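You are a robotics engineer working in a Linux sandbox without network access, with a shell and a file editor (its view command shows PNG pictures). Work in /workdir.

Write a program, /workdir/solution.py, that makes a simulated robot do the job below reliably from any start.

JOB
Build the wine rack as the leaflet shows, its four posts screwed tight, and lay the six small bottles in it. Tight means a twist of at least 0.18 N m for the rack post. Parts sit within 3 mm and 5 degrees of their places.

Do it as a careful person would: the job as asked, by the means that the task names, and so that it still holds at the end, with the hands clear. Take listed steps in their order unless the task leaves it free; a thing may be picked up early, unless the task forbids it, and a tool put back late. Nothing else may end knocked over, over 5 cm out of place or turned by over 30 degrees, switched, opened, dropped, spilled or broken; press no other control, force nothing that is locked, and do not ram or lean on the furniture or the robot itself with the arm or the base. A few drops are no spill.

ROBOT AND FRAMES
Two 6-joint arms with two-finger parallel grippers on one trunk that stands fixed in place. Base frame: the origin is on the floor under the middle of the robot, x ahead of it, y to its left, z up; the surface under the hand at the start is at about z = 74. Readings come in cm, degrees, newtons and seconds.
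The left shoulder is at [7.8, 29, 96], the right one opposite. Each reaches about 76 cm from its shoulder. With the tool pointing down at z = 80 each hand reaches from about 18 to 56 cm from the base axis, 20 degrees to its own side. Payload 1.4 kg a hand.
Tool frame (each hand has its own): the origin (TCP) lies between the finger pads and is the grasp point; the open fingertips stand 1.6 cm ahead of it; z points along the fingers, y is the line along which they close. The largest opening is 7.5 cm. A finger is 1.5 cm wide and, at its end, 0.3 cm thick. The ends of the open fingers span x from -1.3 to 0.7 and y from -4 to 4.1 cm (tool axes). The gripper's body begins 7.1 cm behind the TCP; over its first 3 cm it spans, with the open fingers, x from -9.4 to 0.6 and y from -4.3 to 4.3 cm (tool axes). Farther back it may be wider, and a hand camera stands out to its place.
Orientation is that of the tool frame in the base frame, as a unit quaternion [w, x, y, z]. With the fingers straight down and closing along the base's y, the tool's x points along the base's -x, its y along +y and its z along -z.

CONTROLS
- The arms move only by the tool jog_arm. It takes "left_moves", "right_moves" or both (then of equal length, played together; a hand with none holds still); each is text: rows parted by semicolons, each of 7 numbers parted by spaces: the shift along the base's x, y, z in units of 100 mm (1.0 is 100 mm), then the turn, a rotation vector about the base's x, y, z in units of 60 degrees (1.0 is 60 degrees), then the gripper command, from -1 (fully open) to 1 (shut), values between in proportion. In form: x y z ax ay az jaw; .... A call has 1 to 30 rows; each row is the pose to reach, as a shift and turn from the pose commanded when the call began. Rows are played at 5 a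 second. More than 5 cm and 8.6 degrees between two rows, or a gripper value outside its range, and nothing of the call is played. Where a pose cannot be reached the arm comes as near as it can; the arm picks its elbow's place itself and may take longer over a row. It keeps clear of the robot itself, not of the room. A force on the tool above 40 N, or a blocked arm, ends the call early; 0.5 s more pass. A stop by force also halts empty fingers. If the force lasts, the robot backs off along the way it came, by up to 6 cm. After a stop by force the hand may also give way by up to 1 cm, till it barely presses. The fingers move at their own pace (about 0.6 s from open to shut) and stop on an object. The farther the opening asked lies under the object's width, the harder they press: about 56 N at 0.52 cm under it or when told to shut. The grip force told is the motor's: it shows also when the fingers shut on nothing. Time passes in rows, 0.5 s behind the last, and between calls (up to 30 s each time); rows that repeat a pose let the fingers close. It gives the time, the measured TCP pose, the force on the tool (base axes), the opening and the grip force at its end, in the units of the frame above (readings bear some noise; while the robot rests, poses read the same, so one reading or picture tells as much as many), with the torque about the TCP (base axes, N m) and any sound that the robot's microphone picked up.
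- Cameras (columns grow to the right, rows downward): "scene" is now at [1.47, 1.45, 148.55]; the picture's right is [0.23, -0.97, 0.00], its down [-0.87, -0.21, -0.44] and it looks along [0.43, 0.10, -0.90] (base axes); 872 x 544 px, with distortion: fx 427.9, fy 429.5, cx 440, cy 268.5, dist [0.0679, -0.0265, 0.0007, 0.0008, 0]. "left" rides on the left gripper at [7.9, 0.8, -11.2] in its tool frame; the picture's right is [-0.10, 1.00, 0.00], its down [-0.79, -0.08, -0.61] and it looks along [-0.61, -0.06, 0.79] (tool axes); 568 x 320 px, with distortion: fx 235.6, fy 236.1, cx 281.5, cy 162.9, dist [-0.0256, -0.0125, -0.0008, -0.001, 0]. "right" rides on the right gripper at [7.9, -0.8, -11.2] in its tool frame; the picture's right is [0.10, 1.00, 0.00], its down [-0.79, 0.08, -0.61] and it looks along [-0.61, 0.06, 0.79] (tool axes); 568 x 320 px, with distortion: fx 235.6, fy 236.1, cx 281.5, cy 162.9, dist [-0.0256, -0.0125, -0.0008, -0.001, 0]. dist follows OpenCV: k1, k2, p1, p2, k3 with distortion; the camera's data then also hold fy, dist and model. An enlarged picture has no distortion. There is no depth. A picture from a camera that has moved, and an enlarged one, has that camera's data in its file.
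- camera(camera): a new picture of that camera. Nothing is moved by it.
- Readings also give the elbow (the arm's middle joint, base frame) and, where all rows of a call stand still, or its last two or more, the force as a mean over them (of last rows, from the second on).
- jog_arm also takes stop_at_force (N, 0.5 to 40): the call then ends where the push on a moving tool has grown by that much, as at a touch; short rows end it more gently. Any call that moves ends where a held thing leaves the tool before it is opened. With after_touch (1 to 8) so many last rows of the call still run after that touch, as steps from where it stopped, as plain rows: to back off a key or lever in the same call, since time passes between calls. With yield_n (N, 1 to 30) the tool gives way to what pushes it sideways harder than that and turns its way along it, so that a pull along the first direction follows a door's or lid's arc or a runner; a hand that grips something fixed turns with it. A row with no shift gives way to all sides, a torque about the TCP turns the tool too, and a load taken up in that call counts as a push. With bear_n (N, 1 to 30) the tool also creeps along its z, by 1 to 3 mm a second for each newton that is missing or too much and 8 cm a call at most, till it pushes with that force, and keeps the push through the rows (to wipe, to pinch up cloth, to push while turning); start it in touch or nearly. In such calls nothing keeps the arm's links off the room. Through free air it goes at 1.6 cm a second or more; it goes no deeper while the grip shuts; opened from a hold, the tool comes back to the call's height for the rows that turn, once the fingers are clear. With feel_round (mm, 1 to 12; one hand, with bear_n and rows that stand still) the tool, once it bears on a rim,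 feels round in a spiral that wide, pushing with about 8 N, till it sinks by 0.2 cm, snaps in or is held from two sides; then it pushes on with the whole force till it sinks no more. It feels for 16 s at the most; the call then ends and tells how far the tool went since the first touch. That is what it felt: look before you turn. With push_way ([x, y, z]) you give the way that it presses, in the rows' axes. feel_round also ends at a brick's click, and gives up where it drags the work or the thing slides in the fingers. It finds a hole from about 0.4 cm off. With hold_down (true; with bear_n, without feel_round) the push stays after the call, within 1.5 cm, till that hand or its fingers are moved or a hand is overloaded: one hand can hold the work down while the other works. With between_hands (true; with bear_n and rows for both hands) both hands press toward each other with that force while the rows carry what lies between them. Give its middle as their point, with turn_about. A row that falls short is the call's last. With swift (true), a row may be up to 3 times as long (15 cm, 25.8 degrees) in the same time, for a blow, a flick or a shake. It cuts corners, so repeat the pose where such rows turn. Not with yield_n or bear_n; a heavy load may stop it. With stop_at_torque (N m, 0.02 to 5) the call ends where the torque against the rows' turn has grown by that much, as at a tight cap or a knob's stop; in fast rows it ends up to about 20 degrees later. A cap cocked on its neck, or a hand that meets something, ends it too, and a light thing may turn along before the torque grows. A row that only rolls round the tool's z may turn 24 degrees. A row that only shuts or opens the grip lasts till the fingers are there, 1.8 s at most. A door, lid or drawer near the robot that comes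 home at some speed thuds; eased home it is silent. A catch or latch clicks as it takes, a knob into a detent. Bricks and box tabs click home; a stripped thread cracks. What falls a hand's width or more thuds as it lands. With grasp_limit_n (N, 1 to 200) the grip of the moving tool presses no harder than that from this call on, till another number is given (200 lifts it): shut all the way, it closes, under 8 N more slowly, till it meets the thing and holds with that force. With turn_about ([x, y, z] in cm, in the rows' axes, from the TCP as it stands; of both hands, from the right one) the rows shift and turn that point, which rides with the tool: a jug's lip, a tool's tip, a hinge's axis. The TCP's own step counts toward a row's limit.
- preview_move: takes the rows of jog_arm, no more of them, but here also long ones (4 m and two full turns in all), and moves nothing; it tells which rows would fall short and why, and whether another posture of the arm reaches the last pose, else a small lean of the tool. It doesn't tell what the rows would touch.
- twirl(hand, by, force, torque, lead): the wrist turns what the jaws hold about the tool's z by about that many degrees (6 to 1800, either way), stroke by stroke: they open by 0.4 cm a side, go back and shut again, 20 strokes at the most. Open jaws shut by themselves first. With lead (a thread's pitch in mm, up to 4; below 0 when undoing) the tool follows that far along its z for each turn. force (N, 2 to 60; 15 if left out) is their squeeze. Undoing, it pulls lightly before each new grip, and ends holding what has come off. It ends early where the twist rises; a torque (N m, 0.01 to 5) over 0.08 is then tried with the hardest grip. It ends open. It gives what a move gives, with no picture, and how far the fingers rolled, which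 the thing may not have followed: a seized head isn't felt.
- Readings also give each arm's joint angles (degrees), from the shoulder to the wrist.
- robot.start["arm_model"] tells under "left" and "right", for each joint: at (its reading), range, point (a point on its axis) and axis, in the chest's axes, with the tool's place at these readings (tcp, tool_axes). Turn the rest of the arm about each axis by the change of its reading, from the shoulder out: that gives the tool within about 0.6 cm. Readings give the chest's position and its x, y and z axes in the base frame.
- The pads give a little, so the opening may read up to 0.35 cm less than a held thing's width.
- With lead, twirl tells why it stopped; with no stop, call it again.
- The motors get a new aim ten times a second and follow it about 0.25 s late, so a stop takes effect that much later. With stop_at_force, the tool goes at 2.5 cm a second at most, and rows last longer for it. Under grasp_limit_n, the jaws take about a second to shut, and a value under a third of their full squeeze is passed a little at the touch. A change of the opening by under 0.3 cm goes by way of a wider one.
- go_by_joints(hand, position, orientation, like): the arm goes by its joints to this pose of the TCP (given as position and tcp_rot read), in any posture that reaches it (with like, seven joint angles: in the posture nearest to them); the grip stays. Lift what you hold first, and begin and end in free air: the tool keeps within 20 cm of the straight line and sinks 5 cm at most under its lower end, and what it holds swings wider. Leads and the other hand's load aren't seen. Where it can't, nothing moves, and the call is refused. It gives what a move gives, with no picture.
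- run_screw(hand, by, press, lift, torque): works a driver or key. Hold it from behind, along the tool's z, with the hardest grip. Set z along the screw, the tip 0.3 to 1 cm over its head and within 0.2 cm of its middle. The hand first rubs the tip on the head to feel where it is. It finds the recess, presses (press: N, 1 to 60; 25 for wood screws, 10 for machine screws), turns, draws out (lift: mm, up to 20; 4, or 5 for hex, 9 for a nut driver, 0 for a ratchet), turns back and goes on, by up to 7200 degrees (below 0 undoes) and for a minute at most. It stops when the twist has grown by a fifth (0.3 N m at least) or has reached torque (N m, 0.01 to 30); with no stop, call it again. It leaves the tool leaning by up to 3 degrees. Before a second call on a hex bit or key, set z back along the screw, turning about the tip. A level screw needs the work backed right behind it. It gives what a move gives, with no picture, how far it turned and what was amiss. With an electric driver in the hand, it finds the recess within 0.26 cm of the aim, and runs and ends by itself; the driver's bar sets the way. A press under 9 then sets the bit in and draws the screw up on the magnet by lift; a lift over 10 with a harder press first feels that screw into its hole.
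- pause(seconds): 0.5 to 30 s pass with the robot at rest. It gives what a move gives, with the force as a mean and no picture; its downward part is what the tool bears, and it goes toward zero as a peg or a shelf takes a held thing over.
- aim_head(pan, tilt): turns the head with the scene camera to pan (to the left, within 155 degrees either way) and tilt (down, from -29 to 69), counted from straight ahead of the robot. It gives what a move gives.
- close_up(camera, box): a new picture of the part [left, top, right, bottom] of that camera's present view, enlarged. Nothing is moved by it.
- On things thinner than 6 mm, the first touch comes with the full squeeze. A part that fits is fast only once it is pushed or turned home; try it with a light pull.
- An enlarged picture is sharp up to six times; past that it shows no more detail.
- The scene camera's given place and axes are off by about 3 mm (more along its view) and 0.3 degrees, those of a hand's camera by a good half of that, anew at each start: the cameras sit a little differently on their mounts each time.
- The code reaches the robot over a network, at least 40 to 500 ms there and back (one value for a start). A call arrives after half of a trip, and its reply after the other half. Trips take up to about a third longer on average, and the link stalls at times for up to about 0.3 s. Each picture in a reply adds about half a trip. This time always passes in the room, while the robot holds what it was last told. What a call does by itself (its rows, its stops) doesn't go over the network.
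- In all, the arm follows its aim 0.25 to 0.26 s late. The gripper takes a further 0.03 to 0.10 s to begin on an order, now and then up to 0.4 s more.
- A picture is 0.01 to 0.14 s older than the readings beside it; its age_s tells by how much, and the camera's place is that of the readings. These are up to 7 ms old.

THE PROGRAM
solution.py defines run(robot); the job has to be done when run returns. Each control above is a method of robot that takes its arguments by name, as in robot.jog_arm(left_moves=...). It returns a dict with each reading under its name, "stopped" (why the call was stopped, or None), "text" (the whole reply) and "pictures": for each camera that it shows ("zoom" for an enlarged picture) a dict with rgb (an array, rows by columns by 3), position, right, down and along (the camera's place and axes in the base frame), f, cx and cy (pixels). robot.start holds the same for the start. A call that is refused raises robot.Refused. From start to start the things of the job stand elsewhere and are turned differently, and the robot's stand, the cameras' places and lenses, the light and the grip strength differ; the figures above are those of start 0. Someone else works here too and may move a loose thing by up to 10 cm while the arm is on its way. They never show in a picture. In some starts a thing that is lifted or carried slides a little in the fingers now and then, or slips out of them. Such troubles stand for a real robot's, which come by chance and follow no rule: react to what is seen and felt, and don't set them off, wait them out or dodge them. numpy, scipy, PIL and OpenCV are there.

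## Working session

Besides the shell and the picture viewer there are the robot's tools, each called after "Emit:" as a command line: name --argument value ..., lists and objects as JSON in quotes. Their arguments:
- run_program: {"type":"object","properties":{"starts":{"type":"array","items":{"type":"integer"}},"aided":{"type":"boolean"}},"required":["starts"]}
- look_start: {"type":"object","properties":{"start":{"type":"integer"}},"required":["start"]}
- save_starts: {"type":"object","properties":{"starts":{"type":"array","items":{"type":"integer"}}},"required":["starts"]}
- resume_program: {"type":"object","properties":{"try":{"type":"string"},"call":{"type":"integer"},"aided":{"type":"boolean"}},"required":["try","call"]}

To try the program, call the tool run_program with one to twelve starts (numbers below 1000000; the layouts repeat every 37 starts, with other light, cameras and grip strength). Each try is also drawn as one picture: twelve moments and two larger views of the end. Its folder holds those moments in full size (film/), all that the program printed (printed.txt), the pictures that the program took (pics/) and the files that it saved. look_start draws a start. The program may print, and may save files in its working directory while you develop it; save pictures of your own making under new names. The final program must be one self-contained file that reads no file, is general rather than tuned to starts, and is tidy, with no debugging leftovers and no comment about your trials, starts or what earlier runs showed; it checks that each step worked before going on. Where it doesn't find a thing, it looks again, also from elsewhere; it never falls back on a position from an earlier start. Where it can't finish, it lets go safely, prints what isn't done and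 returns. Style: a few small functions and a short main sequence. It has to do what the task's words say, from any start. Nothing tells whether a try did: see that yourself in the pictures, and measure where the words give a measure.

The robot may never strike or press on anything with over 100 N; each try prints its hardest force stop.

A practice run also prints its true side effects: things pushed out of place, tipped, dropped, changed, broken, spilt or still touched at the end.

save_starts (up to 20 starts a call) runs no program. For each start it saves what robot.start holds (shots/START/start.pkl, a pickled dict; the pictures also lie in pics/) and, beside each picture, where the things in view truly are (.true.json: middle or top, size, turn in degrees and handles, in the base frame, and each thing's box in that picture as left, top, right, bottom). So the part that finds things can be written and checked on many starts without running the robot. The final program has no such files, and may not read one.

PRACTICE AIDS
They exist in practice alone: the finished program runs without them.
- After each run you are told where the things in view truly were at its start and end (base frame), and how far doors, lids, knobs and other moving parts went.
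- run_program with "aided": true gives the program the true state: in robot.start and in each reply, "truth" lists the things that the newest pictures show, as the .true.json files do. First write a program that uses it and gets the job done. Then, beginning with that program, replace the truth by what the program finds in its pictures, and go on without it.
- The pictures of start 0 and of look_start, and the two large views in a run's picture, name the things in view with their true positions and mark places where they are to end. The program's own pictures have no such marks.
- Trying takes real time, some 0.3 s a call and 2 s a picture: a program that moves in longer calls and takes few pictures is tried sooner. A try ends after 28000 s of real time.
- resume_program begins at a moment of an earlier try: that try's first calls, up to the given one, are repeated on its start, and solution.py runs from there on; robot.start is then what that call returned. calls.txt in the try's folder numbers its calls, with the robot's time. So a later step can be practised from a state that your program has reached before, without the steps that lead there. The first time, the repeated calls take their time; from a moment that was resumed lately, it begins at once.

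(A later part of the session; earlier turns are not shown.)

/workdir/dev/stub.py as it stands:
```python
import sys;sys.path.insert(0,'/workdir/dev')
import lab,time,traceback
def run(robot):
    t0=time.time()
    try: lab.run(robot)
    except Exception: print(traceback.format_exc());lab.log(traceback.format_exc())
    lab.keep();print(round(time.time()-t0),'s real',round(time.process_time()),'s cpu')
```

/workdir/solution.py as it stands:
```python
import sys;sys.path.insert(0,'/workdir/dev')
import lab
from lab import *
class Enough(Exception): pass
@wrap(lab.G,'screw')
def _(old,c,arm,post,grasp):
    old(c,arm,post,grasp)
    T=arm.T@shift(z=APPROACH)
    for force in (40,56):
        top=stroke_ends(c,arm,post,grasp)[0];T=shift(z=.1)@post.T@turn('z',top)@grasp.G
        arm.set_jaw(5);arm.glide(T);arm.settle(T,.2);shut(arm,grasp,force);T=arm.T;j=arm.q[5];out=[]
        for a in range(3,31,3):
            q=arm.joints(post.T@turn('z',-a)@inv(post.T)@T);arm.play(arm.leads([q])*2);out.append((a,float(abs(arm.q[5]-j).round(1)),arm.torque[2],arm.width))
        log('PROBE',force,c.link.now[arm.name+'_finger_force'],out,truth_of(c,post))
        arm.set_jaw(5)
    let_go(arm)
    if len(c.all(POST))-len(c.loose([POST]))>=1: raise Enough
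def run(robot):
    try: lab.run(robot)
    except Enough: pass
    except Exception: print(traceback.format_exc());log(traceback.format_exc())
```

```bash
cd /workdir; ls src dev; wc -l src/*; cat dev/build.sh
```

```text
dev:
__pycache__
build.sh
d
ev.py
hooks.py
kin.py
kin0.py
lab.py
lay0.png
lay1.png
lay2.png
layouts.py
lg.sh
log.txt
looks.pkl
m0.png
m1.png
meas.py
o1.txt
o2.txt
show.py
stub.py
sum.sh
sv.py
t.png
t1.png
t1.py
t10.py
t11.py
t12.py
t13.py
t14.py
t15.py
t2.png
t2.py
t3.png
t3.py
t4.py
t5.py
t6.py
t7.py
t8.py
t9.py
vis.py
xl.py

src:
a_geometry.py
b_shapes.py
c_vision.py
d_find.py
e_arm.py
f_cell.py
g_plan.py
h_handle.py
i_base.py
j_job.py
  128 src/a_geometry.py
  198 src/b_shapes.py
  203 src/c_vision.py
  148 src/d_find.py
  251 src/e_arm.py
  240 src/f_cell.py
  194 src/g_plan.py
  309 src/h_handle.py
   77 src/i_base.py
  103 src/j_job.py
 1851 total
#!/bin/bash
# build.sh final -> self-contained solution.py ; build.sh dev -> logging stub
cd /workdir
if [ "$1" = dev ]; then cp dev/stub.py solution.py; else cat src/[a-z]_*.py > solution.py; fi
wc -l solution.py
```

```bash
cd /workdir; cat src/a_geometry.py src/b_shapes.py
```

```text
"""Builds the wine rack and lays the six bottles in it. Lengths are in cm, angles in degrees."""
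import copy
import functools
import itertools
from typing import NamedTuple

import cv2
import numpy as np
from scipy import ndimage
from scipy.spatial.transform import Rotation

inv, norm = np.linalg.inv, np.linalg.norm
RNG = np.random.default_rng(0)
TABLE = 74.0
UP = np.array([0.0, 0.0, 1.0])
TWIST_UNITS = np.array([1, 1, 1, *np.radians([1, 1, 1])])


class Trouble(Exception):
    """A step did not work as planned."""


# ---------------------------------------------------------------- poses (4 x 4, or stacks of them)

def unit(v):
    return v / np.maximum(norm(v, axis=-1, keepdims=True), 1e-12)


def shift(x=0.0, y=0.0, z=0.0):
    p = np.stack(np.broadcast_arrays(x, y, z), -1)
    T = np.tile(np.eye(4), p.shape[:-1] + (1, 1))
    T[..., :3, 3] = p
    return T


def turn(axis, degrees):
    a = np.radians(degrees)
    i, j = {'x': (1, 2), 'y': (2, 0), 'z': (0, 1)}[axis]
    T = np.tile(np.eye(4), np.shape(a) + (1, 1))
    T[..., i, i] = T[..., j, j] = np.cos(a)
    T[..., j, i], T[..., i, j] = np.sin(a), -np.sin(a)
    return T


def apply(T, P):
    """Any array of points under one pose, or a list of points under each of many poses."""
    if T.ndim == 2:
        return (P.reshape(-1, 3) @ T[:3, :3].T + T[:3, 3]).reshape(P.shape)
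    return np.swapaxes((T[..., :3, :].reshape(-1, 4) @ np.c_[P, np.ones(len(P))].T).reshape(*T.shape[:-2], 3, len(P)), -1, -2)


def twist(x, centre):
    """The motion that shifts centre by x[:3] and turns about it by the rotation vector x[3:] (radians)."""
    T = shift(*(centre + x[..., :3]).T)
    T[..., :3, :3] = Rotation.from_rotvec(x[..., 3:]).as_matrix()
    return T @ shift(*-centre)


def between(A, B):
    """The twist about A's origin that takes pose A to pose B."""
    R = B[..., :3, :3] @ np.swapaxes(A[..., :3, :3], -1, -2)
    return np.concatenate([B[..., :3, 3] - A[..., :3, 3], Rotation.from_matrix(R).as_rotvec()], -1)


def apart(A, B):
    d = between(A, B)
    return norm(d[..., :3], axis=-1), np.degrees(norm(d[..., 3:], axis=-1))


def straight(A, B, step=1.0, angle=3.0):
    """Poses from A (left out) to B."""
    cm, deg = apart(A, B)
    n = int(max(cm / step, deg / angle)) + 1
    return twist(np.outer(np.arange(1, n + 1) / n, between(A, B)), A[:3, 3]) @ A


def heading(v):
    return np.degrees(np.arctan2(v[..., 1], v[..., 0]))


def spread(cm, deg):
    """Covariance of a twist from its standard deviations."""
    return np.diag((np.r_[np.broadcast_to(cm, 3), np.broadcast_to(deg, 3)] * TWIST_UNITS) ** 2)


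# ---------------------------------------------------------------- the arms' kinematics

SIDE = {'left': 1, 'right': -1}
LOWEST = np.array([-148, -88, 2, -88, 2, -118.0])
HIGHEST = np.array([173, 118, 175, 88, 178, 118.0])
UPPER_ARM, FOREARM, WRIST, TOOL = 26.4, (24.5, 0, 6), 7.4, np.array([4.4, 0, 16.63])


def links(side, q):
    """Frames of shoulder, elbow, forearm's end, wrist and tool."""
    q = np.moveaxis(q, -1, 0)
    shoulder = shift(6, 30 * side, 96) @ turn('z', -side * q[0]) @ shift(2) @ turn('y', q[1])
    elbow = shoulder @ shift(z=UPPER_ARM) @ turn('y', q[2] - 90)
    knuckle = elbow @ shift(*FOREARM) @ turn('y', q[3])
    wrist = knuckle @ shift(WRIST)
    tool = wrist @ turn('z', side * (q[4] - 90)) @ turn('x', -side * q[5]) @ turn('y', 90) @ shift(*TOOL)
    return shoulder, elbow, knuckle, wrist, tool


def forward(side, q):
    return links(side, q)[-1]


def inverse(side, T):
    """Joint angles for tool poses, and how many cm farther the arm could stretch (below 0: out of reach)."""
    w = T[..., :3, 3] - T[..., :3, :3] @ TOOL - [6, 30 * side, 96]
    M = turn('z', -heading(w)) @ T @ turn('y', -90)
    pitch = np.arctan2(-M[..., 2, 0], M[..., 0, 0])
    r = np.hypot(w[..., 0], w[..., 1]) - WRIST * np.cos(pitch) - 2
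    z = w[..., 2] + WRIST * np.sin(pitch)
    d, fore = np.hypot(r, z), norm(FOREARM)
    bend = np.arccos(np.clip((d * d - UPPER_ARM ** 2 - fore ** 2) / (2 * UPPER_ARM * fore), -1, 1))
    q2 = np.arctan2(r, z) - np.arctan2(fore * np.sin(bend), UPPER_ARM + fore * np.cos(bend))
    q3 = bend + np.arctan2(FOREARM[2], FOREARM[0])
    q = np.degrees(np.stack([-side * np.radians(heading(w)), q2, q3, pitch - q2 - q3 + np.pi / 2,
                             side * np.arcsin(np.clip(M[..., 1, 0], -1, 1)) + np.pi / 2,
                             side * np.arctan2(M[..., 1, 2], M[..., 1, 1])], -1))
    return q, UPPER_ARM + fore - d


def jacobian(side, q):
    """Twist of the tool for one degree of each joint."""
    return between(forward(side, q), forward(side, q + 0.01 * np.eye(6))).T * 100


# ---------------------------------------------------------------- shapes: distance, edges and balls that fill them

def along(corners, step):
    """Points and their directions along a polyline."""
    points, ways = [], []
    corners = np.array(corners, float)
    for a, b in zip(corners[:-1], corners[1:]):
        n = max(1, round(norm(b - a) / step))
        points += [a + (b - a) * (k + 0.5) / n for k in range(n)]
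        ways += [unit(b - a)] * n
    return np.array(points), np.array(ways)


def ring(centre, radius, n):
    a = (np.arange(n) + 0.5) * 2 * np.pi / n
    return np.c_[np.cos(a), np.sin(a), 0 * a] * radius + centre, np.c_[-np.sin(a), np.cos(a), 0 * a]


def joined(lines):
    return tuple(map(np.vstack, zip(*lines)))


class Section:
    """Signed distance from a plane outline."""
    CELL, PAD = 0.04, 9

    def __init__(self, outline):
        outline = np.array(outline, float)
        self.low = outline.min(0) - self.PAD
        inside = np.zeros(((outline.max(0) + self.PAD - self.low) / self.CELL).astype(int)[::-1], np.uint8)
        cv2.fillPoly(inside, [np.round((outline - self.low) / self.CELL).astype(np.int32)], 1)
        self.table = (ndimage.distance_transform_edt(1 - inside) - ndimage.distance_transform_edt(inside) + 0.5).astype(np.float32) * self.CELL

    def __call__(self, a, b):
        i = np.clip(((b - self.low[1]) / self.CELL + 0.5).astype(int), 0, self.table.shape[0] - 1)
        j = np.clip(((a - self.low[0]) / self.CELL + 0.5).astype(int), 0, self.table.shape[1] - 1)
        return self.table[i, j]


class Bar:
    """A bar along x with a hole at each end; top is the outline of its upper side for x >= 0."""

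    def __init__(self, top, width, hole):
        top = [(-x, z) for x, z in top[::-1] if x > 0] + list(top)
        outline = np.array([(top[0][0], 0)] + top + [(top[-1][0], 0)], float)
        self.half, self.section = width / 2, Section(outline)
        lines = [along([(x, y, z) for x, z in [*outline, outline[0]]], 0.5) for y in (-self.half, self.half)]
        for a, b, c in zip(np.roll(outline, 1, 0), outline, np.roll(outline, -1, 0)):
            if unit(b - a) @ unit(c - b) < 0.8:
                lines.append(along([(b[0], -self.half, b[1]), (b[0], self.half, b[1])], 0.35))
        self.lines = joined(lines + [ring((x, 0, z), 0.465, 16) for x in (-hole, hole) for z in (top[0][1], 0)])

    def dist(self, P):
        a, b = self.section(P[..., 0], P[..., 2]), np.abs(P[..., 1]) - self.half
        return np.where((a > 0) & (b > 0), np.hypot(a, b), np.maximum(a, b))

    def edges(self, eye):
        return self.lines


class Lathe:
    """A turned shape about z; side and rims are (radius, height)."""

    def __init__(self, side, rims, step, at=(0, 0, 0)):
        self.at, self.section = np.array(at, float), Section([(-r, z) for r, z in side[::-1]] + side)
        points, ways = along(side, step)
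        self.side = np.c_[points, ways][ways[:, 1] > 0.3]
        self.rims = joined([ring((0, 0, z), r, max(10, int(6.3 * r / step))) for r, z in rims])

    def dist(self, P):
        P = P - self.at
        return self.section(np.hypot(P[..., 0], P[..., 1]), P[..., 2])

    def edges(self, eye):
        eye = eye - self.at
        r, z, dr, dz = self.side.T
        c = (r + dr / dz * (eye[2] - z)) / (np.hypot(*eye[:2]) + 1e-9)
        seen = np.abs(c) < 0.97
        r, z, dr, dz = np.tile(self.side[seen].T, 2)
        a = np.arctan2(eye[1], eye[0]) + np.r_[np.arccos(c[seen]), -np.arccos(c[seen])]
        outline = np.c_[r * np.cos(a), r * np.sin(a), z], np.c_[dr * np.cos(a), dr * np.sin(a), dz]
        P, D = joined([outline, self.rims])
        return P + self.at, D


class Slab:
    """A box with rounded edges that stands on z = 0."""

    def __init__(self, size, radius):
        self.half, self.radius, self.mid = np.array(size) / 2 - radius, radius, UP * size[2] / 2
        x, y, z = self.half
        self.lines = joined([along([(x, y, h), (-x, y, h), (-x, -y, h), (x, -y, h), (x, y, h)], 0.7) for h in (-z, z)])
        self.out = np.sign(self.lines[0]) * np.isclose(np.abs(self.lines[0]), self.half)

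    def dist(self, P):
        d = np.abs(P - self.mid) - self.half
        return norm(np.maximum(d, 0), axis=-1) + np.minimum(d.max(-1), 0) - self.radius

    def edges(self, eye):
        P, D = self.lines[0] + self.mid, self.lines[1]
        n = unit(np.cross(D, eye - P))
        n *= np.sign((n * self.out).sum(1))[:, None]
        seen = (n * self.out >= 0).all(1)
        return (P + self.radius * n)[seen], D[seen]


class Kind:
    """What all things of one sort share.

    balls: rows of x, y, z and radius that fill it. paint: for each colour, points that show it.
    rests: the poses in which it may be found on a level surface. count: how many there are."""

    def __init__(self, name, size, shapes, balls=(), paint=None, rests=(np.eye(4),), count=1):
        self.name, self.size, self.shapes, self.balls = name, np.array(size, float), shapes, np.array(balls, float)
        self.paint, self.rests, self.count = paint, rests, count
        self.round = isinstance(shapes[0], Lathe)
        self.middle = UP * size[2] / 2
        self.ends = grid(0, 0, (0, 0.8 * size[2])) if self.round else grid((1.5 - size[0] / 2, size[0] / 2 - 1.5), 0, 0)
        self.symmetries = turn('z', np.arange(0, 360, 15 if self.round else 180))


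def grid(*axes):
    return np.array(list(itertools.product(*map(np.atleast_1d, axes))), float)


def toppled(axis, width, height):
    return shift(z=width / 2) @ turn(axis, -90) @ shift(z=-height / 2)


def rail_kind(name, colour, height, notch):
    radius = np.hypot(notch, 4 - height)
    a = np.linspace(-1, 1, 9) * np.arcsin(notch / radius)
    arc = np.c_[radius * np.sin(a), 4 - radius * np.cos(a)]
    top = [*arc[4:], *(arc + [7.5, 0]), (11.5, height), (11.5, TAB), (15, TAB)]
    balls = np.r_[grid(np.linspace(-14.2, 14.2, 21), 0, 0.9, 1.1), grid(np.linspace(-10.6, 10.6, 15), 0, height - 1, 1.2)]
    return Kind(name, (30, 2, height), [Bar(top, 2, 13.5)], balls, {colour: grid(np.linspace(-12, 12, 9), 0, 1)},
                (np.eye(4), toppled('x', 2, height)), 2)


SLAB, TAB, POST_BODY, STUD_TOP, BOTTLE_AXIS, BOTTLE_SHIFT = 1.5, 1.6, 7.0, 4.2, 3.9, 9.62
STUDS = grid((-13.5, 13.5), (-5.5, 5.5), 0)
STUD_SHAPE = [(0.38, SLAB), (0.38, 2.7), (0.4, 2.7), (0.4, 3.9), (0.28, STUD_TOP)], [(0.28, STUD_TOP)], 0.3
STUD = Kind('stud', (0.8, 0.8, STUD_TOP), [Lathe(*STUD_SHAPE)])
BASE = Kind('base', (31, 15.6, STUD_TOP), [Slab((31, 15.6, SLAB), 0.2), *(Lathe(*STUD_SHAPE, at) for at in STUDS)],
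            grid(np.linspace(-14.5, 14.5, 17), np.linspace(-6.8, 6.8, 9), 0.75, 1), {'slate': grid((-12, -4, 4, 12), (-5, 0, 5), SLAB)})
BOTTLE_RAIL, NECK_RAIL = rail_kind('bottle rail', 'oak', 2.8, 2.31), rail_kind('neck rail', 'walnut', 3.7, 1.32)
TIE = Kind('cross tie', (14, 2.4, 1.2), [Bar([(7, 1.2)], 2.4, 5.5)], grid(np.linspace(-6.4, 6.4, 11), (-0.6, 0.6), 0.6, 0.7),
           {'walnut': grid((-4, -2, 0, 2, 4), 0, 0.7), 'wood': grid((-6, 0, 6), (-2.3, 2.3), 0.6)}, (np.eye(4), toppled('x', 2.4, 1.2)), 2)
POST = Kind('post', (2.6, 2.6, 10.1), [Lathe([(1.285, 0), (1.285, POST_BODY), (0.39, POST_BODY), (0.39, 9.6), (0.2, 10.1)],
                                             [(1.285, 0), (1.285, POST_BODY), (0.2, 10.1)], 0.4)],
            np.r_[grid(0, 0, np.linspace(1.1, 6, 5), 1.35), grid(0, 0, (7.8, 8.7, 9.6), 0.5)],
            {'steel': grid(0, 0, (9, 9.3, 9.6)), 'oak': grid(0, 0, (1, 2.5, 4, 5.5))}, (np.eye(4), toppled('y', 2.6, 10.1)), 4)
BOTTLE = Kind('bottle', (5, 5, 18.5), [Lathe([(2.5, 0), (2.5, 10.6), (2.3, 11.5), (1.7, 12.3), (1.22, 13), (1.22, 18.5)],
                                             [(2.5, 0.15), (1.22, 13), (1.22, 18.5)], 0.6)],
              [*grid(0, 0, np.linspace(2.4, 10, 6), 2.55), *grid(0, 0, np.linspace(13, 17.5, 4), 1.3),
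               *np.c_[ring(UP * 0.9, 1.6, 8)[0], np.full(8, 0.9)]],
              {'glass': grid(0, 0, (1, 3, 5, 7, 9, 10.5)), 'red': grid(0, 0, (15, 16, 17, 18))}, (np.eye(4), toppled('y', 5, 18.5)), 6)
BOARD = Kind('board', (34, 26, 0.8), [Slab((34, 26, 0.8), 0.15)], paint={'birch': grid((-12, -4, 4, 12), (-10, -3, 3, 10), 0.8)}, count=2)
LEAFLET = Kind('leaflet', (29.7, 42, 0.4), [Slab((29.7, 42, 0.4), 0.05)], grid(np.linspace(-12.5, 12.5, 8), np.linspace(-18, 18, 11), 0, 2.8),
               {'paper': grid((-13.4, -9.4, -4.4), (-19, -12, 0, 19), 0.4), 'oak': grid(-16.1, (-19, -8, 8, 19), 0.4)},
               [turn('y', -a) @ shift(14.85) for a in (62, 69)])
LOOSE = (BOTTLE, NECK_RAIL, BOTTLE_RAIL, TIE, POST)


class Thing:
    def __init__(self, kind, T):
        self.kind, self.T = kind, T

    @property
    def middle(self):
        return apply(self.T, self.kind.middle)

    @property
    def balls(self):
        return apply(self.T, self.kind.balls[:, :3]), self.kind.balls[:, 3]

    def dist(self, P, horizon=8.0):
        """Signed distance of points from the thing, at most horizon."""
        P = apply(inv(self.T), P)
        box = np.abs(P - self.kind.middle) - self.kind.size / 2
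        near = np.maximum(np.maximum(box[..., 0], box[..., 1]), box[..., 2]) < horizon
        d = np.full(near.shape, horizon)
        if near.any():
            d[near] = np.minimum(np.min([shape.dist(P[near]) for shape in self.kind.shapes], 0), horizon)
        return d

    def edges(self, eye, others=()):
        """Points and directions of the edges that show from eye, in the thing's own frame."""
        P, D = joined([shape.edges(apply(inv(self.T), eye)) for shape in self.kind.shapes])
        W = apply(self.T, P)
        rays = W[:, None] + unit(eye - W)[:, None] * np.geomspace(0.25, 22, 26)[:, None]
        seen = self.dist(rays, 0.1).min(1) > -0.045
        for other in others:
            if other is not self and norm(other.middle - self.middle) < 14 + (norm(other.kind.size) + norm(self.kind.size)) / 2:
                seen[seen] = other.dist(rays[seen], 0.1).min(1) > -0.02
        return P[seen], D[seen]
```

```bash
cd /workdir; cat src/c_vision.py src/d_find.py
```

```text
# ---------------------------------------------------------------- pictures, and fitting the things' edges to them

DIRECTIONS = 12
# Bounds of brightness, redness and yellowness (logarithms), counted from the table's wood.
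COLOURS = {'slate': [((-0.8, -0.2, -0.6), (0.35, 0.0, -0.22))],
           'walnut': [((-1.5, 0.02, -0.4), (0.25, 0.26, 0.12))],
           'oak': [((-1.1, -0.08, -0.07), (0.7, 0.07, 0.45))],
           'birch': [((0.05, -0.12, -0.25), (0.9, 0.0, 0.12))],
           'wood': [((-1.1, -0.12, -0.25), (0.9, 0.07, 0.45))],
           'red': [((-1.8, 0.22, -0.8), (0.4, 1.5, 0.1))],
           'steel': [((-1.2, -0.2, -0.6), (1.0, 0.0, -0.05))],
           'paper': [((0.0, -0.2, -0.5), (1.2, 0.0, -0.14))],
           'glass': [((-4, -1, -1), (-0.45, 0.02, 0.5)), ((-4, -1, -1), (1.2, 0.04, -0.12))]}


class Picture:
    """An undistorted picture. T is its camera's pose; hidden marks the pixels that show the robot."""

    def __init__(self, rgb, T, f, centre):
        self.rgb, self.T, self.f, self.centre = rgb, T, f, np.array(centre, float)
        self.size = np.array(rgb.shape[1::-1])
        self.lab = cv2.GaussianBlur(cv2.cvtColor(rgb.astype(np.float32) / 255, cv2.COLOR_RGB2Lab), (0, 0), 0.8)
        self.hidden = np.pad(np.zeros(self.size[::-1] - 8, np.uint8), 4, constant_values=1)
        self.masks = {}

    @property
    def eye(self):
        return self.T[:3, 3]

    def pixels(self, P, T=np.eye(4)):
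        C = apply(inv(self.T) @ T, P)
        return C[..., :2] / np.maximum(C[..., 2:], 0.05) * self.f + self.centre

    def places(self, u, z):
        """Where the rays of these pixels reach the height z."""
        rays = np.c_[(u - self.centre) / self.f, np.ones(len(u))] @ self.T[:3, :3].T
        return self.eye + rays * (z - self.eye[2]) / np.minimum(rays[:, 2:], -0.01)

    def cells(self, u):
        column, row = (np.clip(u[..., k] + 0.5, 0, self.size[k] - 1).astype(int) for k in (0, 1))
        return row * self.size[0] + column

    def shows(self, u):
        return self.hidden.take(self.cells(u)) == 0

    def hide_balls(self, centres, radii):
        depth = apply(inv(self.T), centres)[:, 2]
        ahead = depth > radii + 1
        for u, r in zip(self.pixels(centres[ahead]), self.f * radii[ahead] / depth[ahead]):
            cv2.circle(self.hidden, tuple(u.astype(int)), int(r) + 1, 1, -1)

    def hide(self, P):
        hull = cv2.convexHull(np.clip(self.pixels(P), -9999, 9999).astype(np.int32))
        cv2.fillConvexPoly(self.hidden, hull, 1)
        cv2.polylines(self.hidden, [hull], True, 1, 6)

    def project(self, T, P, D):
        """Those edge points of a thing at T that show: places, pixels and the edges' normals in the picture."""
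        P, D = apply(T, P), D @ T[:3, :3].T
        u = self.pixels(P)
        ok = self.shows(u)
        way = unit(self.pixels(P[ok] + 0.01 * D[ok]) - u[ok])
        return P[ok], u[ok], way[:, ::-1] * [-1, 1]

    def pull(self, P, n):
        """How many pixels each point moves along its normal for a cm in x, y and z."""
        C = apply(inv(self.T), P)
        return np.c_[n, -(n * C[:, :2]).sum(1) / C[:, 2]] * self.f / C[:, 2:] @ self.T[:3, :3].T

    def sample(self, u):
        u = u.astype(np.float32)
        return cv2.remap(self.lab, u[..., 0], u[..., 1], cv2.INTER_LINEAR, borderMode=cv2.BORDER_REPLICATE)

    def nearest_edge(self, u, n, reach):
        """Offset of the likeliest edge along each normal, and its weight (0: none)."""
        k = np.arange(-2 * int(2.5 * reach + 3), 2 * int(2.5 * reach + 3) + 1) / 2
        a, b, c = (self.sample(u[:, None] + n[:, None] * k[:, None] + aside * n[:, None, ::-1] * [1, -1]) for aside in (-1.2, 0, 1.2))
        mean = (a + b + c) / 3
        slope = norm(mean[:, 4:] - mean[:, :-4], axis=2) / 2 - 0.2 * norm(c - a, axis=2)[:, 2:-2]
        k, before, peak, after = k[3:-3], slope[:, :-2], slope[:, 1:-1], slope[:, 2:]
        merit = np.where((peak > before) & (peak >= after) & (peak > 0.8), np.minimum(peak, 5) * np.exp(-0.5 * (k / reach) ** 2), 0)
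        best = np.arange(len(u)), merit.argmax(1)
        found = merit[best] > 0
        bend = np.minimum(before[best] - 2 * peak[best] + after[best], -1e-6)
        return (k[best[1]] + 0.25 * (before[best] - after[best]) / bend) * found, np.minimum(peak[best] / 3, 1) * found

    def edge_map(self):
        """Which pixels lie on edges, and the angle of each pixel's gradient."""
        gx, gy = (cv2.Sobel(self.lab, cv2.CV_32F, *k, scale=1 / 8) for k in ((1, 0), (0, 1)))
        a, b = (gx * gx - gy * gy).sum(2), 2 * (gx * gy).sum(2)
        angle, strength = np.arctan2(b, a) / 2, 100 * np.hypot(a, b) ** 0.5
        edge = cv2.Canny((strength * np.cos(angle)).astype(np.int16), (strength * np.sin(angle)).astype(np.int16), 120, 220, L2gradient=True)
        return edge > 0, np.arctan2(cv2.blur(b, (3, 3)), cv2.blur(a, (3, 3))) / 2

    def distances(self):
        """For each direction, every pixel's distance (in quarters) from the nearest edge whose normal points that way."""
        edge, way = self.edge_map[0], self.edge_map[1] * (DIRECTIONS / np.pi)
        maps = np.empty((DIRECTIONS, *edge.shape), np.uint8)
        for k in range(DIRECTIONS):
            blank = np.ones(edge.shape, np.uint8)
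            blank[edge] = np.abs((way[edge] - k + DIRECTIONS / 2) % DIRECTIONS - DIRECTIONS / 2) > 1.1
            maps[k] = 4 * np.minimum(cv2.distanceTransform(blank, cv2.DIST_L2, 3), 63)
        return maps

    def tones(self):
        tones = np.log(cv2.blur(self.rgb, (3, 3)) + np.float32(6)) @ np.float32([[1 / 3, 1, 0], [1 / 3, -1.42, 1], [1 / 3, 0.42, -1]])
        some = tones[::5, ::5]
        return tones - np.median(some[(some[..., 2] > 0.2) & (np.abs(some[..., 1] - 0.07) < 0.1) & (some[..., 0] > 3.7)], 0)

    def match(self, u, n, width):
        """How well each row of pixels with normals n lies on the picture's edges, from 0 to 1."""
        cells, way = self.cells(u), np.round(heading(n) * (DIRECTIONS / 180)).astype(int) % DIRECTIONS
        worth = 1 / (1 + (np.arange(256) / (4 * width)) ** 2)
        return np.where(self.hidden.take(cells), 0.3, worth.take(self.distances.take(cells + way * self.hidden.size))).mean(-1)

    def painted(self, colour, u):
        """For each row of pixels, the share that has this colour; a hidden pixel counts half."""
        if colour not in self.masks:
            self.masks[colour] = np.any([cv2.inRange(self.tones, *bounds) for bounds in COLOURS[colour]], 0)
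        cells = self.cells(u)
        return np.where(self.hidden.take(cells), 0.5, self.masks[colour].take(cells)).mean(-1)


def mosaic(tiles, low=(15, -88), high=(92, 88), scale=10):
    """Pictures from one place, joined into one that looks straight down and covers this part of the table."""
    def lens(p):
        return np.array([[p.f, 0, p.centre[0]], [0, p.f, p.centre[1]], [0, 0, 1]]) @ p.T[:3, :3].T

    eye, size = tiles[0].eye, (np.subtract(high, low) * scale)[::-1].tolist()
    view = Picture(np.zeros((9, 9, 3), np.uint8), shift(*eye) @ turn('z', -90) @ turn('x', 180), scale * (eye[2] - TABLE), (high - eye[:2])[::-1] * scale)
    total, weights = np.zeros((*size[::-1], 3), np.float32), np.zeros(size[::-1], np.float32)
    for tile in tiles:
        H = lens(view) @ inv(lens(tile))
        weight = cv2.warpPerspective(cv2.distanceTransform(np.pad(np.ones(tile.size[::-1] - 4, np.uint8), 2), cv2.DIST_L2, 3), H, size)
        total += cv2.warpPerspective(tile.rgb, H, size, flags=cv2.INTER_CUBIC) * weight[..., None]
        weights += weight
    view = Picture(np.uint8(total / np.maximum(weights, 1e-3)[..., None]), view.T, view.f, view.centre)
    view.hidden[weights < 3] = 1
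    return view


def search(picture, things, others, centre, cov, tries=2400):
    """The motion of the things, within cov, that best lays their edges on the picture's."""
    P, _, n = joined([picture.project(t.T, *t.edges(picture.eye, others)) for t in things])
    if len(P) < 10:
        return np.eye(4)
    some = RNG.permutation(len(P))[:180]
    P, n, scale = P[some], n[some], np.linalg.cholesky(cov).T
    X = np.vstack([np.zeros(6), RNG.normal(size=(tries, 6))])
    for keep, width in ((40, 10), (40, 7), (20, 5), (20, 3.5), (10, 2.5), (10, 2)):
        match = picture.match(picture.pixels(P, twist(X @ scale, centre)), n, width)
        best = X[np.argsort(0.002 * (X ** 2).sum(1) - match)[:keep]]
        more = tries // 3
        X = np.vstack([best, best[RNG.integers(keep, size=more)] + RNG.normal(size=(more, 6)) * RNG.uniform(0.2, 1, (more, 1)) * width / 35])
    return twist(best[0] @ scale, centre)


def adjust(pictures, things, others, groups, reaches=(4, 3, 2, 1.5, 1.2, 1.2)):
    """Moves groups (members, centre, cov) of cameras or things so that the things' edges meet the pictures'.

    Gives the groups' twists and their covariance."""
    prior = np.zeros((6 * len(groups),) * 2)
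    for k, (_, _, cov) in enumerate(groups):
        prior[6 * k:6 * k + 6, 6 * k:6 * k + 6] = inv(cov)
    total, firmness = np.zeros(len(prior)), prior
    for count, reach in enumerate(reaches):
        if count % 3 == 0:
            edges = [(p, t, t.edges(p.eye, others)) for p in pictures for t in things]
        rows = []
        for p, t, lines in edges:
            P, u, n = p.project(t.T, *lines)
            if len(P):
                g = p.pull(P, n)
                rows.append(np.column_stack([*p.nearest_edge(u, n, reach)] + [
                    ((t in members) - (p in members)) * np.c_[g, np.cross(P - centre, g)] for members, centre, _ in groups]))
        if not rows:
            break
        rows = np.vstack(rows)
        offset, weight, J, x = rows[:, 0], rows[:, 1], rows[:, 2:], np.zeros(len(prior))
        for width in (0.8, 0.8, 0.4, 0.4, 0.4, 0.4):
            w = weight / (1 + ((offset - J @ x) / (reach * width)) ** 2) ** 2
            firmness = J.T @ (J * w[:, None]) + prior
            x = np.linalg.solve(firmness, J.T @ (w * offset) - prior @ total)
        total += x
        for k, (members, centre, _) in enumerate(groups):
            for member in members:
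                member.T = twist(x[6 * k:6 * k + 6], centre) @ member.T
    return total, inv(firmness)


def support(picture, thing, others):
    """The share of a thing's edge points that lie on edges of the picture, and how many of them show."""
    P, u, n = picture.project(thing.T, *thing.edges(picture.eye, others))
    if not len(P):
        return 0.0, 0
    offset, weight = picture.nearest_edge(u, n, 1.5)
    slack = np.maximum(1.2, 0.05 * norm(picture.pull(P, n), axis=1))
    return np.mean((weight > 0) & (np.abs(offset) < slack)), len(P)


# ---------------------------------------------------------------- finding things

def level(P, flats):
    """Height of the surface under each point: the table, a board or the base."""
    z = np.full(P.shape[:-1], TABLE)
    for flat in flats:
        over = (np.abs(apply(inv(flat.T), P)[..., :2]) < flat.kind.size[:2] / 2).all(-1)
        z[over] = TABLE + (SLAB if flat.kind is BASE else flat.kind.size[2])
    return z


def facing(kind, T, eye):
    """Round things are turned about their axis so that their x points toward the eye."""
    return T @ turn('z', heading(((eye - T[..., :3, 3])[..., None, :] @ T[..., :3, :3])[..., 0, :])) if kind.round else T


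def put_down(kind, rest, x, y, yaw, flats):
    """The pose that a thing takes there; one that lies across a board's edge is tilted."""
    T = shift(x, y, TABLE) @ turn('z', yaw)
    if kind not in LOOSE or kind.round and rest[2, 2] > 0.9:
        return shift(z=level(T[:3, 3], flats) - TABLE if kind in LOOSE else 0) @ T @ rest
    centres, radii = apply(rest, kind.balls[:, :3]), kind.balls[:, 3]
    lowest, weight = centres[:, 2] - radii, np.average(centres[:, 0], weights=radii ** 3)
    slopes = np.linspace(-0.15, 0.15, 31)
    lifts = (level(apply(T, centres), flats) - TABLE - lowest + lowest.min() - slopes[:, None] * centres[:, 0]).max(1)
    best = np.argmin(lifts + slopes * weight + 0.3 * np.abs(slopes))
    return T @ shift(z=lifts[best]) @ turn('y', -np.degrees(slopes[best])) @ rest


def paint_share(picture, kind, T):
    return np.prod([0.15 + 0.85 * picture.painted(colour, picture.pixels(P, T)) for colour, P in kind.paint.items()], 0)


def seeds(picture, P, D, n):
    """Rows of x, y and yaw that lay some level edge point (P, D) of a thing on some edge of the picture."""
    edge, angle = picture.edge_map
    v, u = RNG.choice(np.argwhere(edge & (picture.hidden == 0)), n).T
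    k = RNG.choice(np.flatnonzero(np.abs(D[:, 2]) < 0.2), n)
    here, there = (picture.places(np.c_[u - d * np.sin(angle[v, u]), v + d * np.cos(angle[v, u])], TABLE + 0.4 + P[k, 2:]) for d in (0, 1))
    yaw = heading(there - here) - heading(D[k]) + RNG.choice((0, 180), n)
    return np.c_[here[:, :2] - (turn('z', yaw)[:, :2, :3] @ P[k, :, None])[..., 0], yaw]


def guesses(picture, kind, rest, keep):
    """The likeliest x, y and yaw for a thing that rests in this way."""
    standing = kind.round and rest[2, 2] > 0.9
    P, D = Thing(kind, rest).edges(np.array([50.0, 0, 70]) if standing else np.array([-30.0 * (kind is LEAFLET), 0, 150]))
    scale, turning = picture.f / (picture.eye[2] - TABLE), 0 if standing else 115 / kind.size.max()

    def rate(X, count, width):
        T = facing(kind, shift(X[:, 0], X[:, 1], TABLE + 0.4) @ turn('z', X[:, 2]) @ rest, picture.eye)
        paint, some = paint_share(picture, kind, T), RNG.permutation(len(P))[:count]
        ok = paint > 0.35
        u = picture.pixels(P[some], T[ok])
        way = picture.pixels(P[some] + 0.1 * D[some], T[ok]) - u
        paint[ok] = picture.match(u, way[..., ::-1] * [-1, 1], width * scale) * paint[ok] ** 0.5
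        return paint * ok

    if standing:
        X = picture.places(RNG.uniform(0, picture.size, (40000, 2)), TABLE)
    else:
        X = seeds(picture, apply(rest, P), D @ rest[:3, :3].T, 50000)
    X = X[(X[:, 0] > 12) & (X[:, 0] < 82) & (np.abs(X[:, 1]) < 76)]
    for cells, count, width in ((200, 24, 0.6), (60, 50, 0.4), (30, 80, 0.25), (20, 110, 0.2), (keep, 150, 0.15)):
        scores = np.concatenate([rate(part, count, width) for part in np.array_split(X, 1 + len(X) // 3000)])
        X = X[np.argsort(-scores)[:20 * cells]]
        best = X[np.sort(np.unique(np.floor(X[:, :2] / 3) @ [1, 100], return_index=True)[1])[:cells]]
        X = np.repeat(best, 30, 0)
        X += RNG.normal(size=X.shape) * [width, width, width * turning] * (np.arange(len(X))[:, None] % 30) / 18
    return best


def sliding(cm, deg):
    """Covariance for a thing that may have slid on its surface."""
    return spread([cm, cm, 0.02], [0.15, 0.15, deg])


def leeway(thing, cm):
    """Covariance for a resting thing whose place is known to about so many cm."""
    if thing.kind.round and thing.T[2, 2] > 0.9:
        return spread([cm, cm, 0.1], [0.1, 0.1, 0.01])
    return spread([cm, cm, 0.1], [0.7, 0.7, 80 * cm / thing.kind.size.max()])


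def refine(picture, thing, others, cov, reaches=(4, 3, 2, 1.5, 1.2)):
    """Fits one thing to a picture. Gives the share of its edges that are found, and the share that show."""
    adjust([picture], [thing], others, [([thing], thing.middle, cov)], reaches)
    found, count = support(picture, thing, others)
    return found, count / max(1, len(thing.edges(picture.eye)[0]))


def overlaps(thing, others):
    if thing.kind is BOARD:
        return any(t.kind is BOARD and norm(t.middle - thing.middle) < 25 for t in others)
    centres, radii = thing.balls
    return any((t.dist(centres, 3) < 0.5 * radii - 0.3).mean() > 0.08 for t in others if t.kind is not BOARD)


def gone(picture, thing, others):
    """Whether the picture shows the thing's place well, and the thing is not there."""
    trial = Thing(thing.kind, thing.T)
    found, shown = refine(picture, trial, [t for t in others if t is not thing], spread(0.3, [0.5, 0.5, 2]))
    return shown > 0.6 and found < 0.42


def find(picture, known, kinds):
    """Adds to known the things of these kinds that it lacks and that show in the picture."""
    def lower(thing):
        level_pose = thing.T @ inv(rests[thing])
        (x, y), yaw, u = level_pose[:2, 3], heading(level_pose[:3, 0]), picture.pixels(thing.middle[None])
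        for _ in range(3 * (thing.kind is not LEAFLET)):
            thing.T = put_down(thing.kind, rests[thing], x, y, yaw, [t for t in known if t.kind in (BOARD, BASE) and t is not thing])
            x, y = picture.places(u, thing.middle[2])[0, :2] - thing.middle[:2] + [x, y]

    def merit(thing):
        if overlaps(thing, known):
            return 0
        found, shown = refine(picture, thing, known, spread(0.4, 2 if thing.kind is LEAFLET else [0.3, 0.3, 2]))
        return (0.3 + (found - 0.3) * min(1, 1.3 * shown)) * paint_share(picture, thing.kind, thing.T) ** 0.5

    def cover(thing):
        if thing.kind is LEAFLET:
            picture.hide(apply(thing.T, grid((-15, 15), (-21, 21), 0)))
        elif thing.kind in LOOSE:
            picture.hide_balls(*thing.balls)

    hidden = picture.hidden.copy()
    for thing in known:
        cover(thing)
    for kind in [kind for kind in kinds for _ in range(2)]:
        lacking = kind.count - sum(t.kind is kind for t in known)
        rests = {Thing(kind, shift(x, y, TABLE + 0.4) @ turn('z', yaw) @ rest): rest
                 for rest in kind.rests * bool(lacking) for x, y, yaw in guesses(picture, kind, rest, 2 * lacking + 2)}
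        for thing in rests:
            lower(thing)
        merits = {thing: merit(thing) for thing in rests}
        while lacking and merits and max(merits.values()) > (0.5 if kind in LOOSE else 0.4):
            best = max(merits, key=merits.get)
            before, merits[best] = merits[best], merit(best)
            if merits[best] >= before - 0.03:
                del merits[best]
                lower(best)
                known.append(best)
                cover(best)
                lacking -= 1
    picture.hidden = hidden
```

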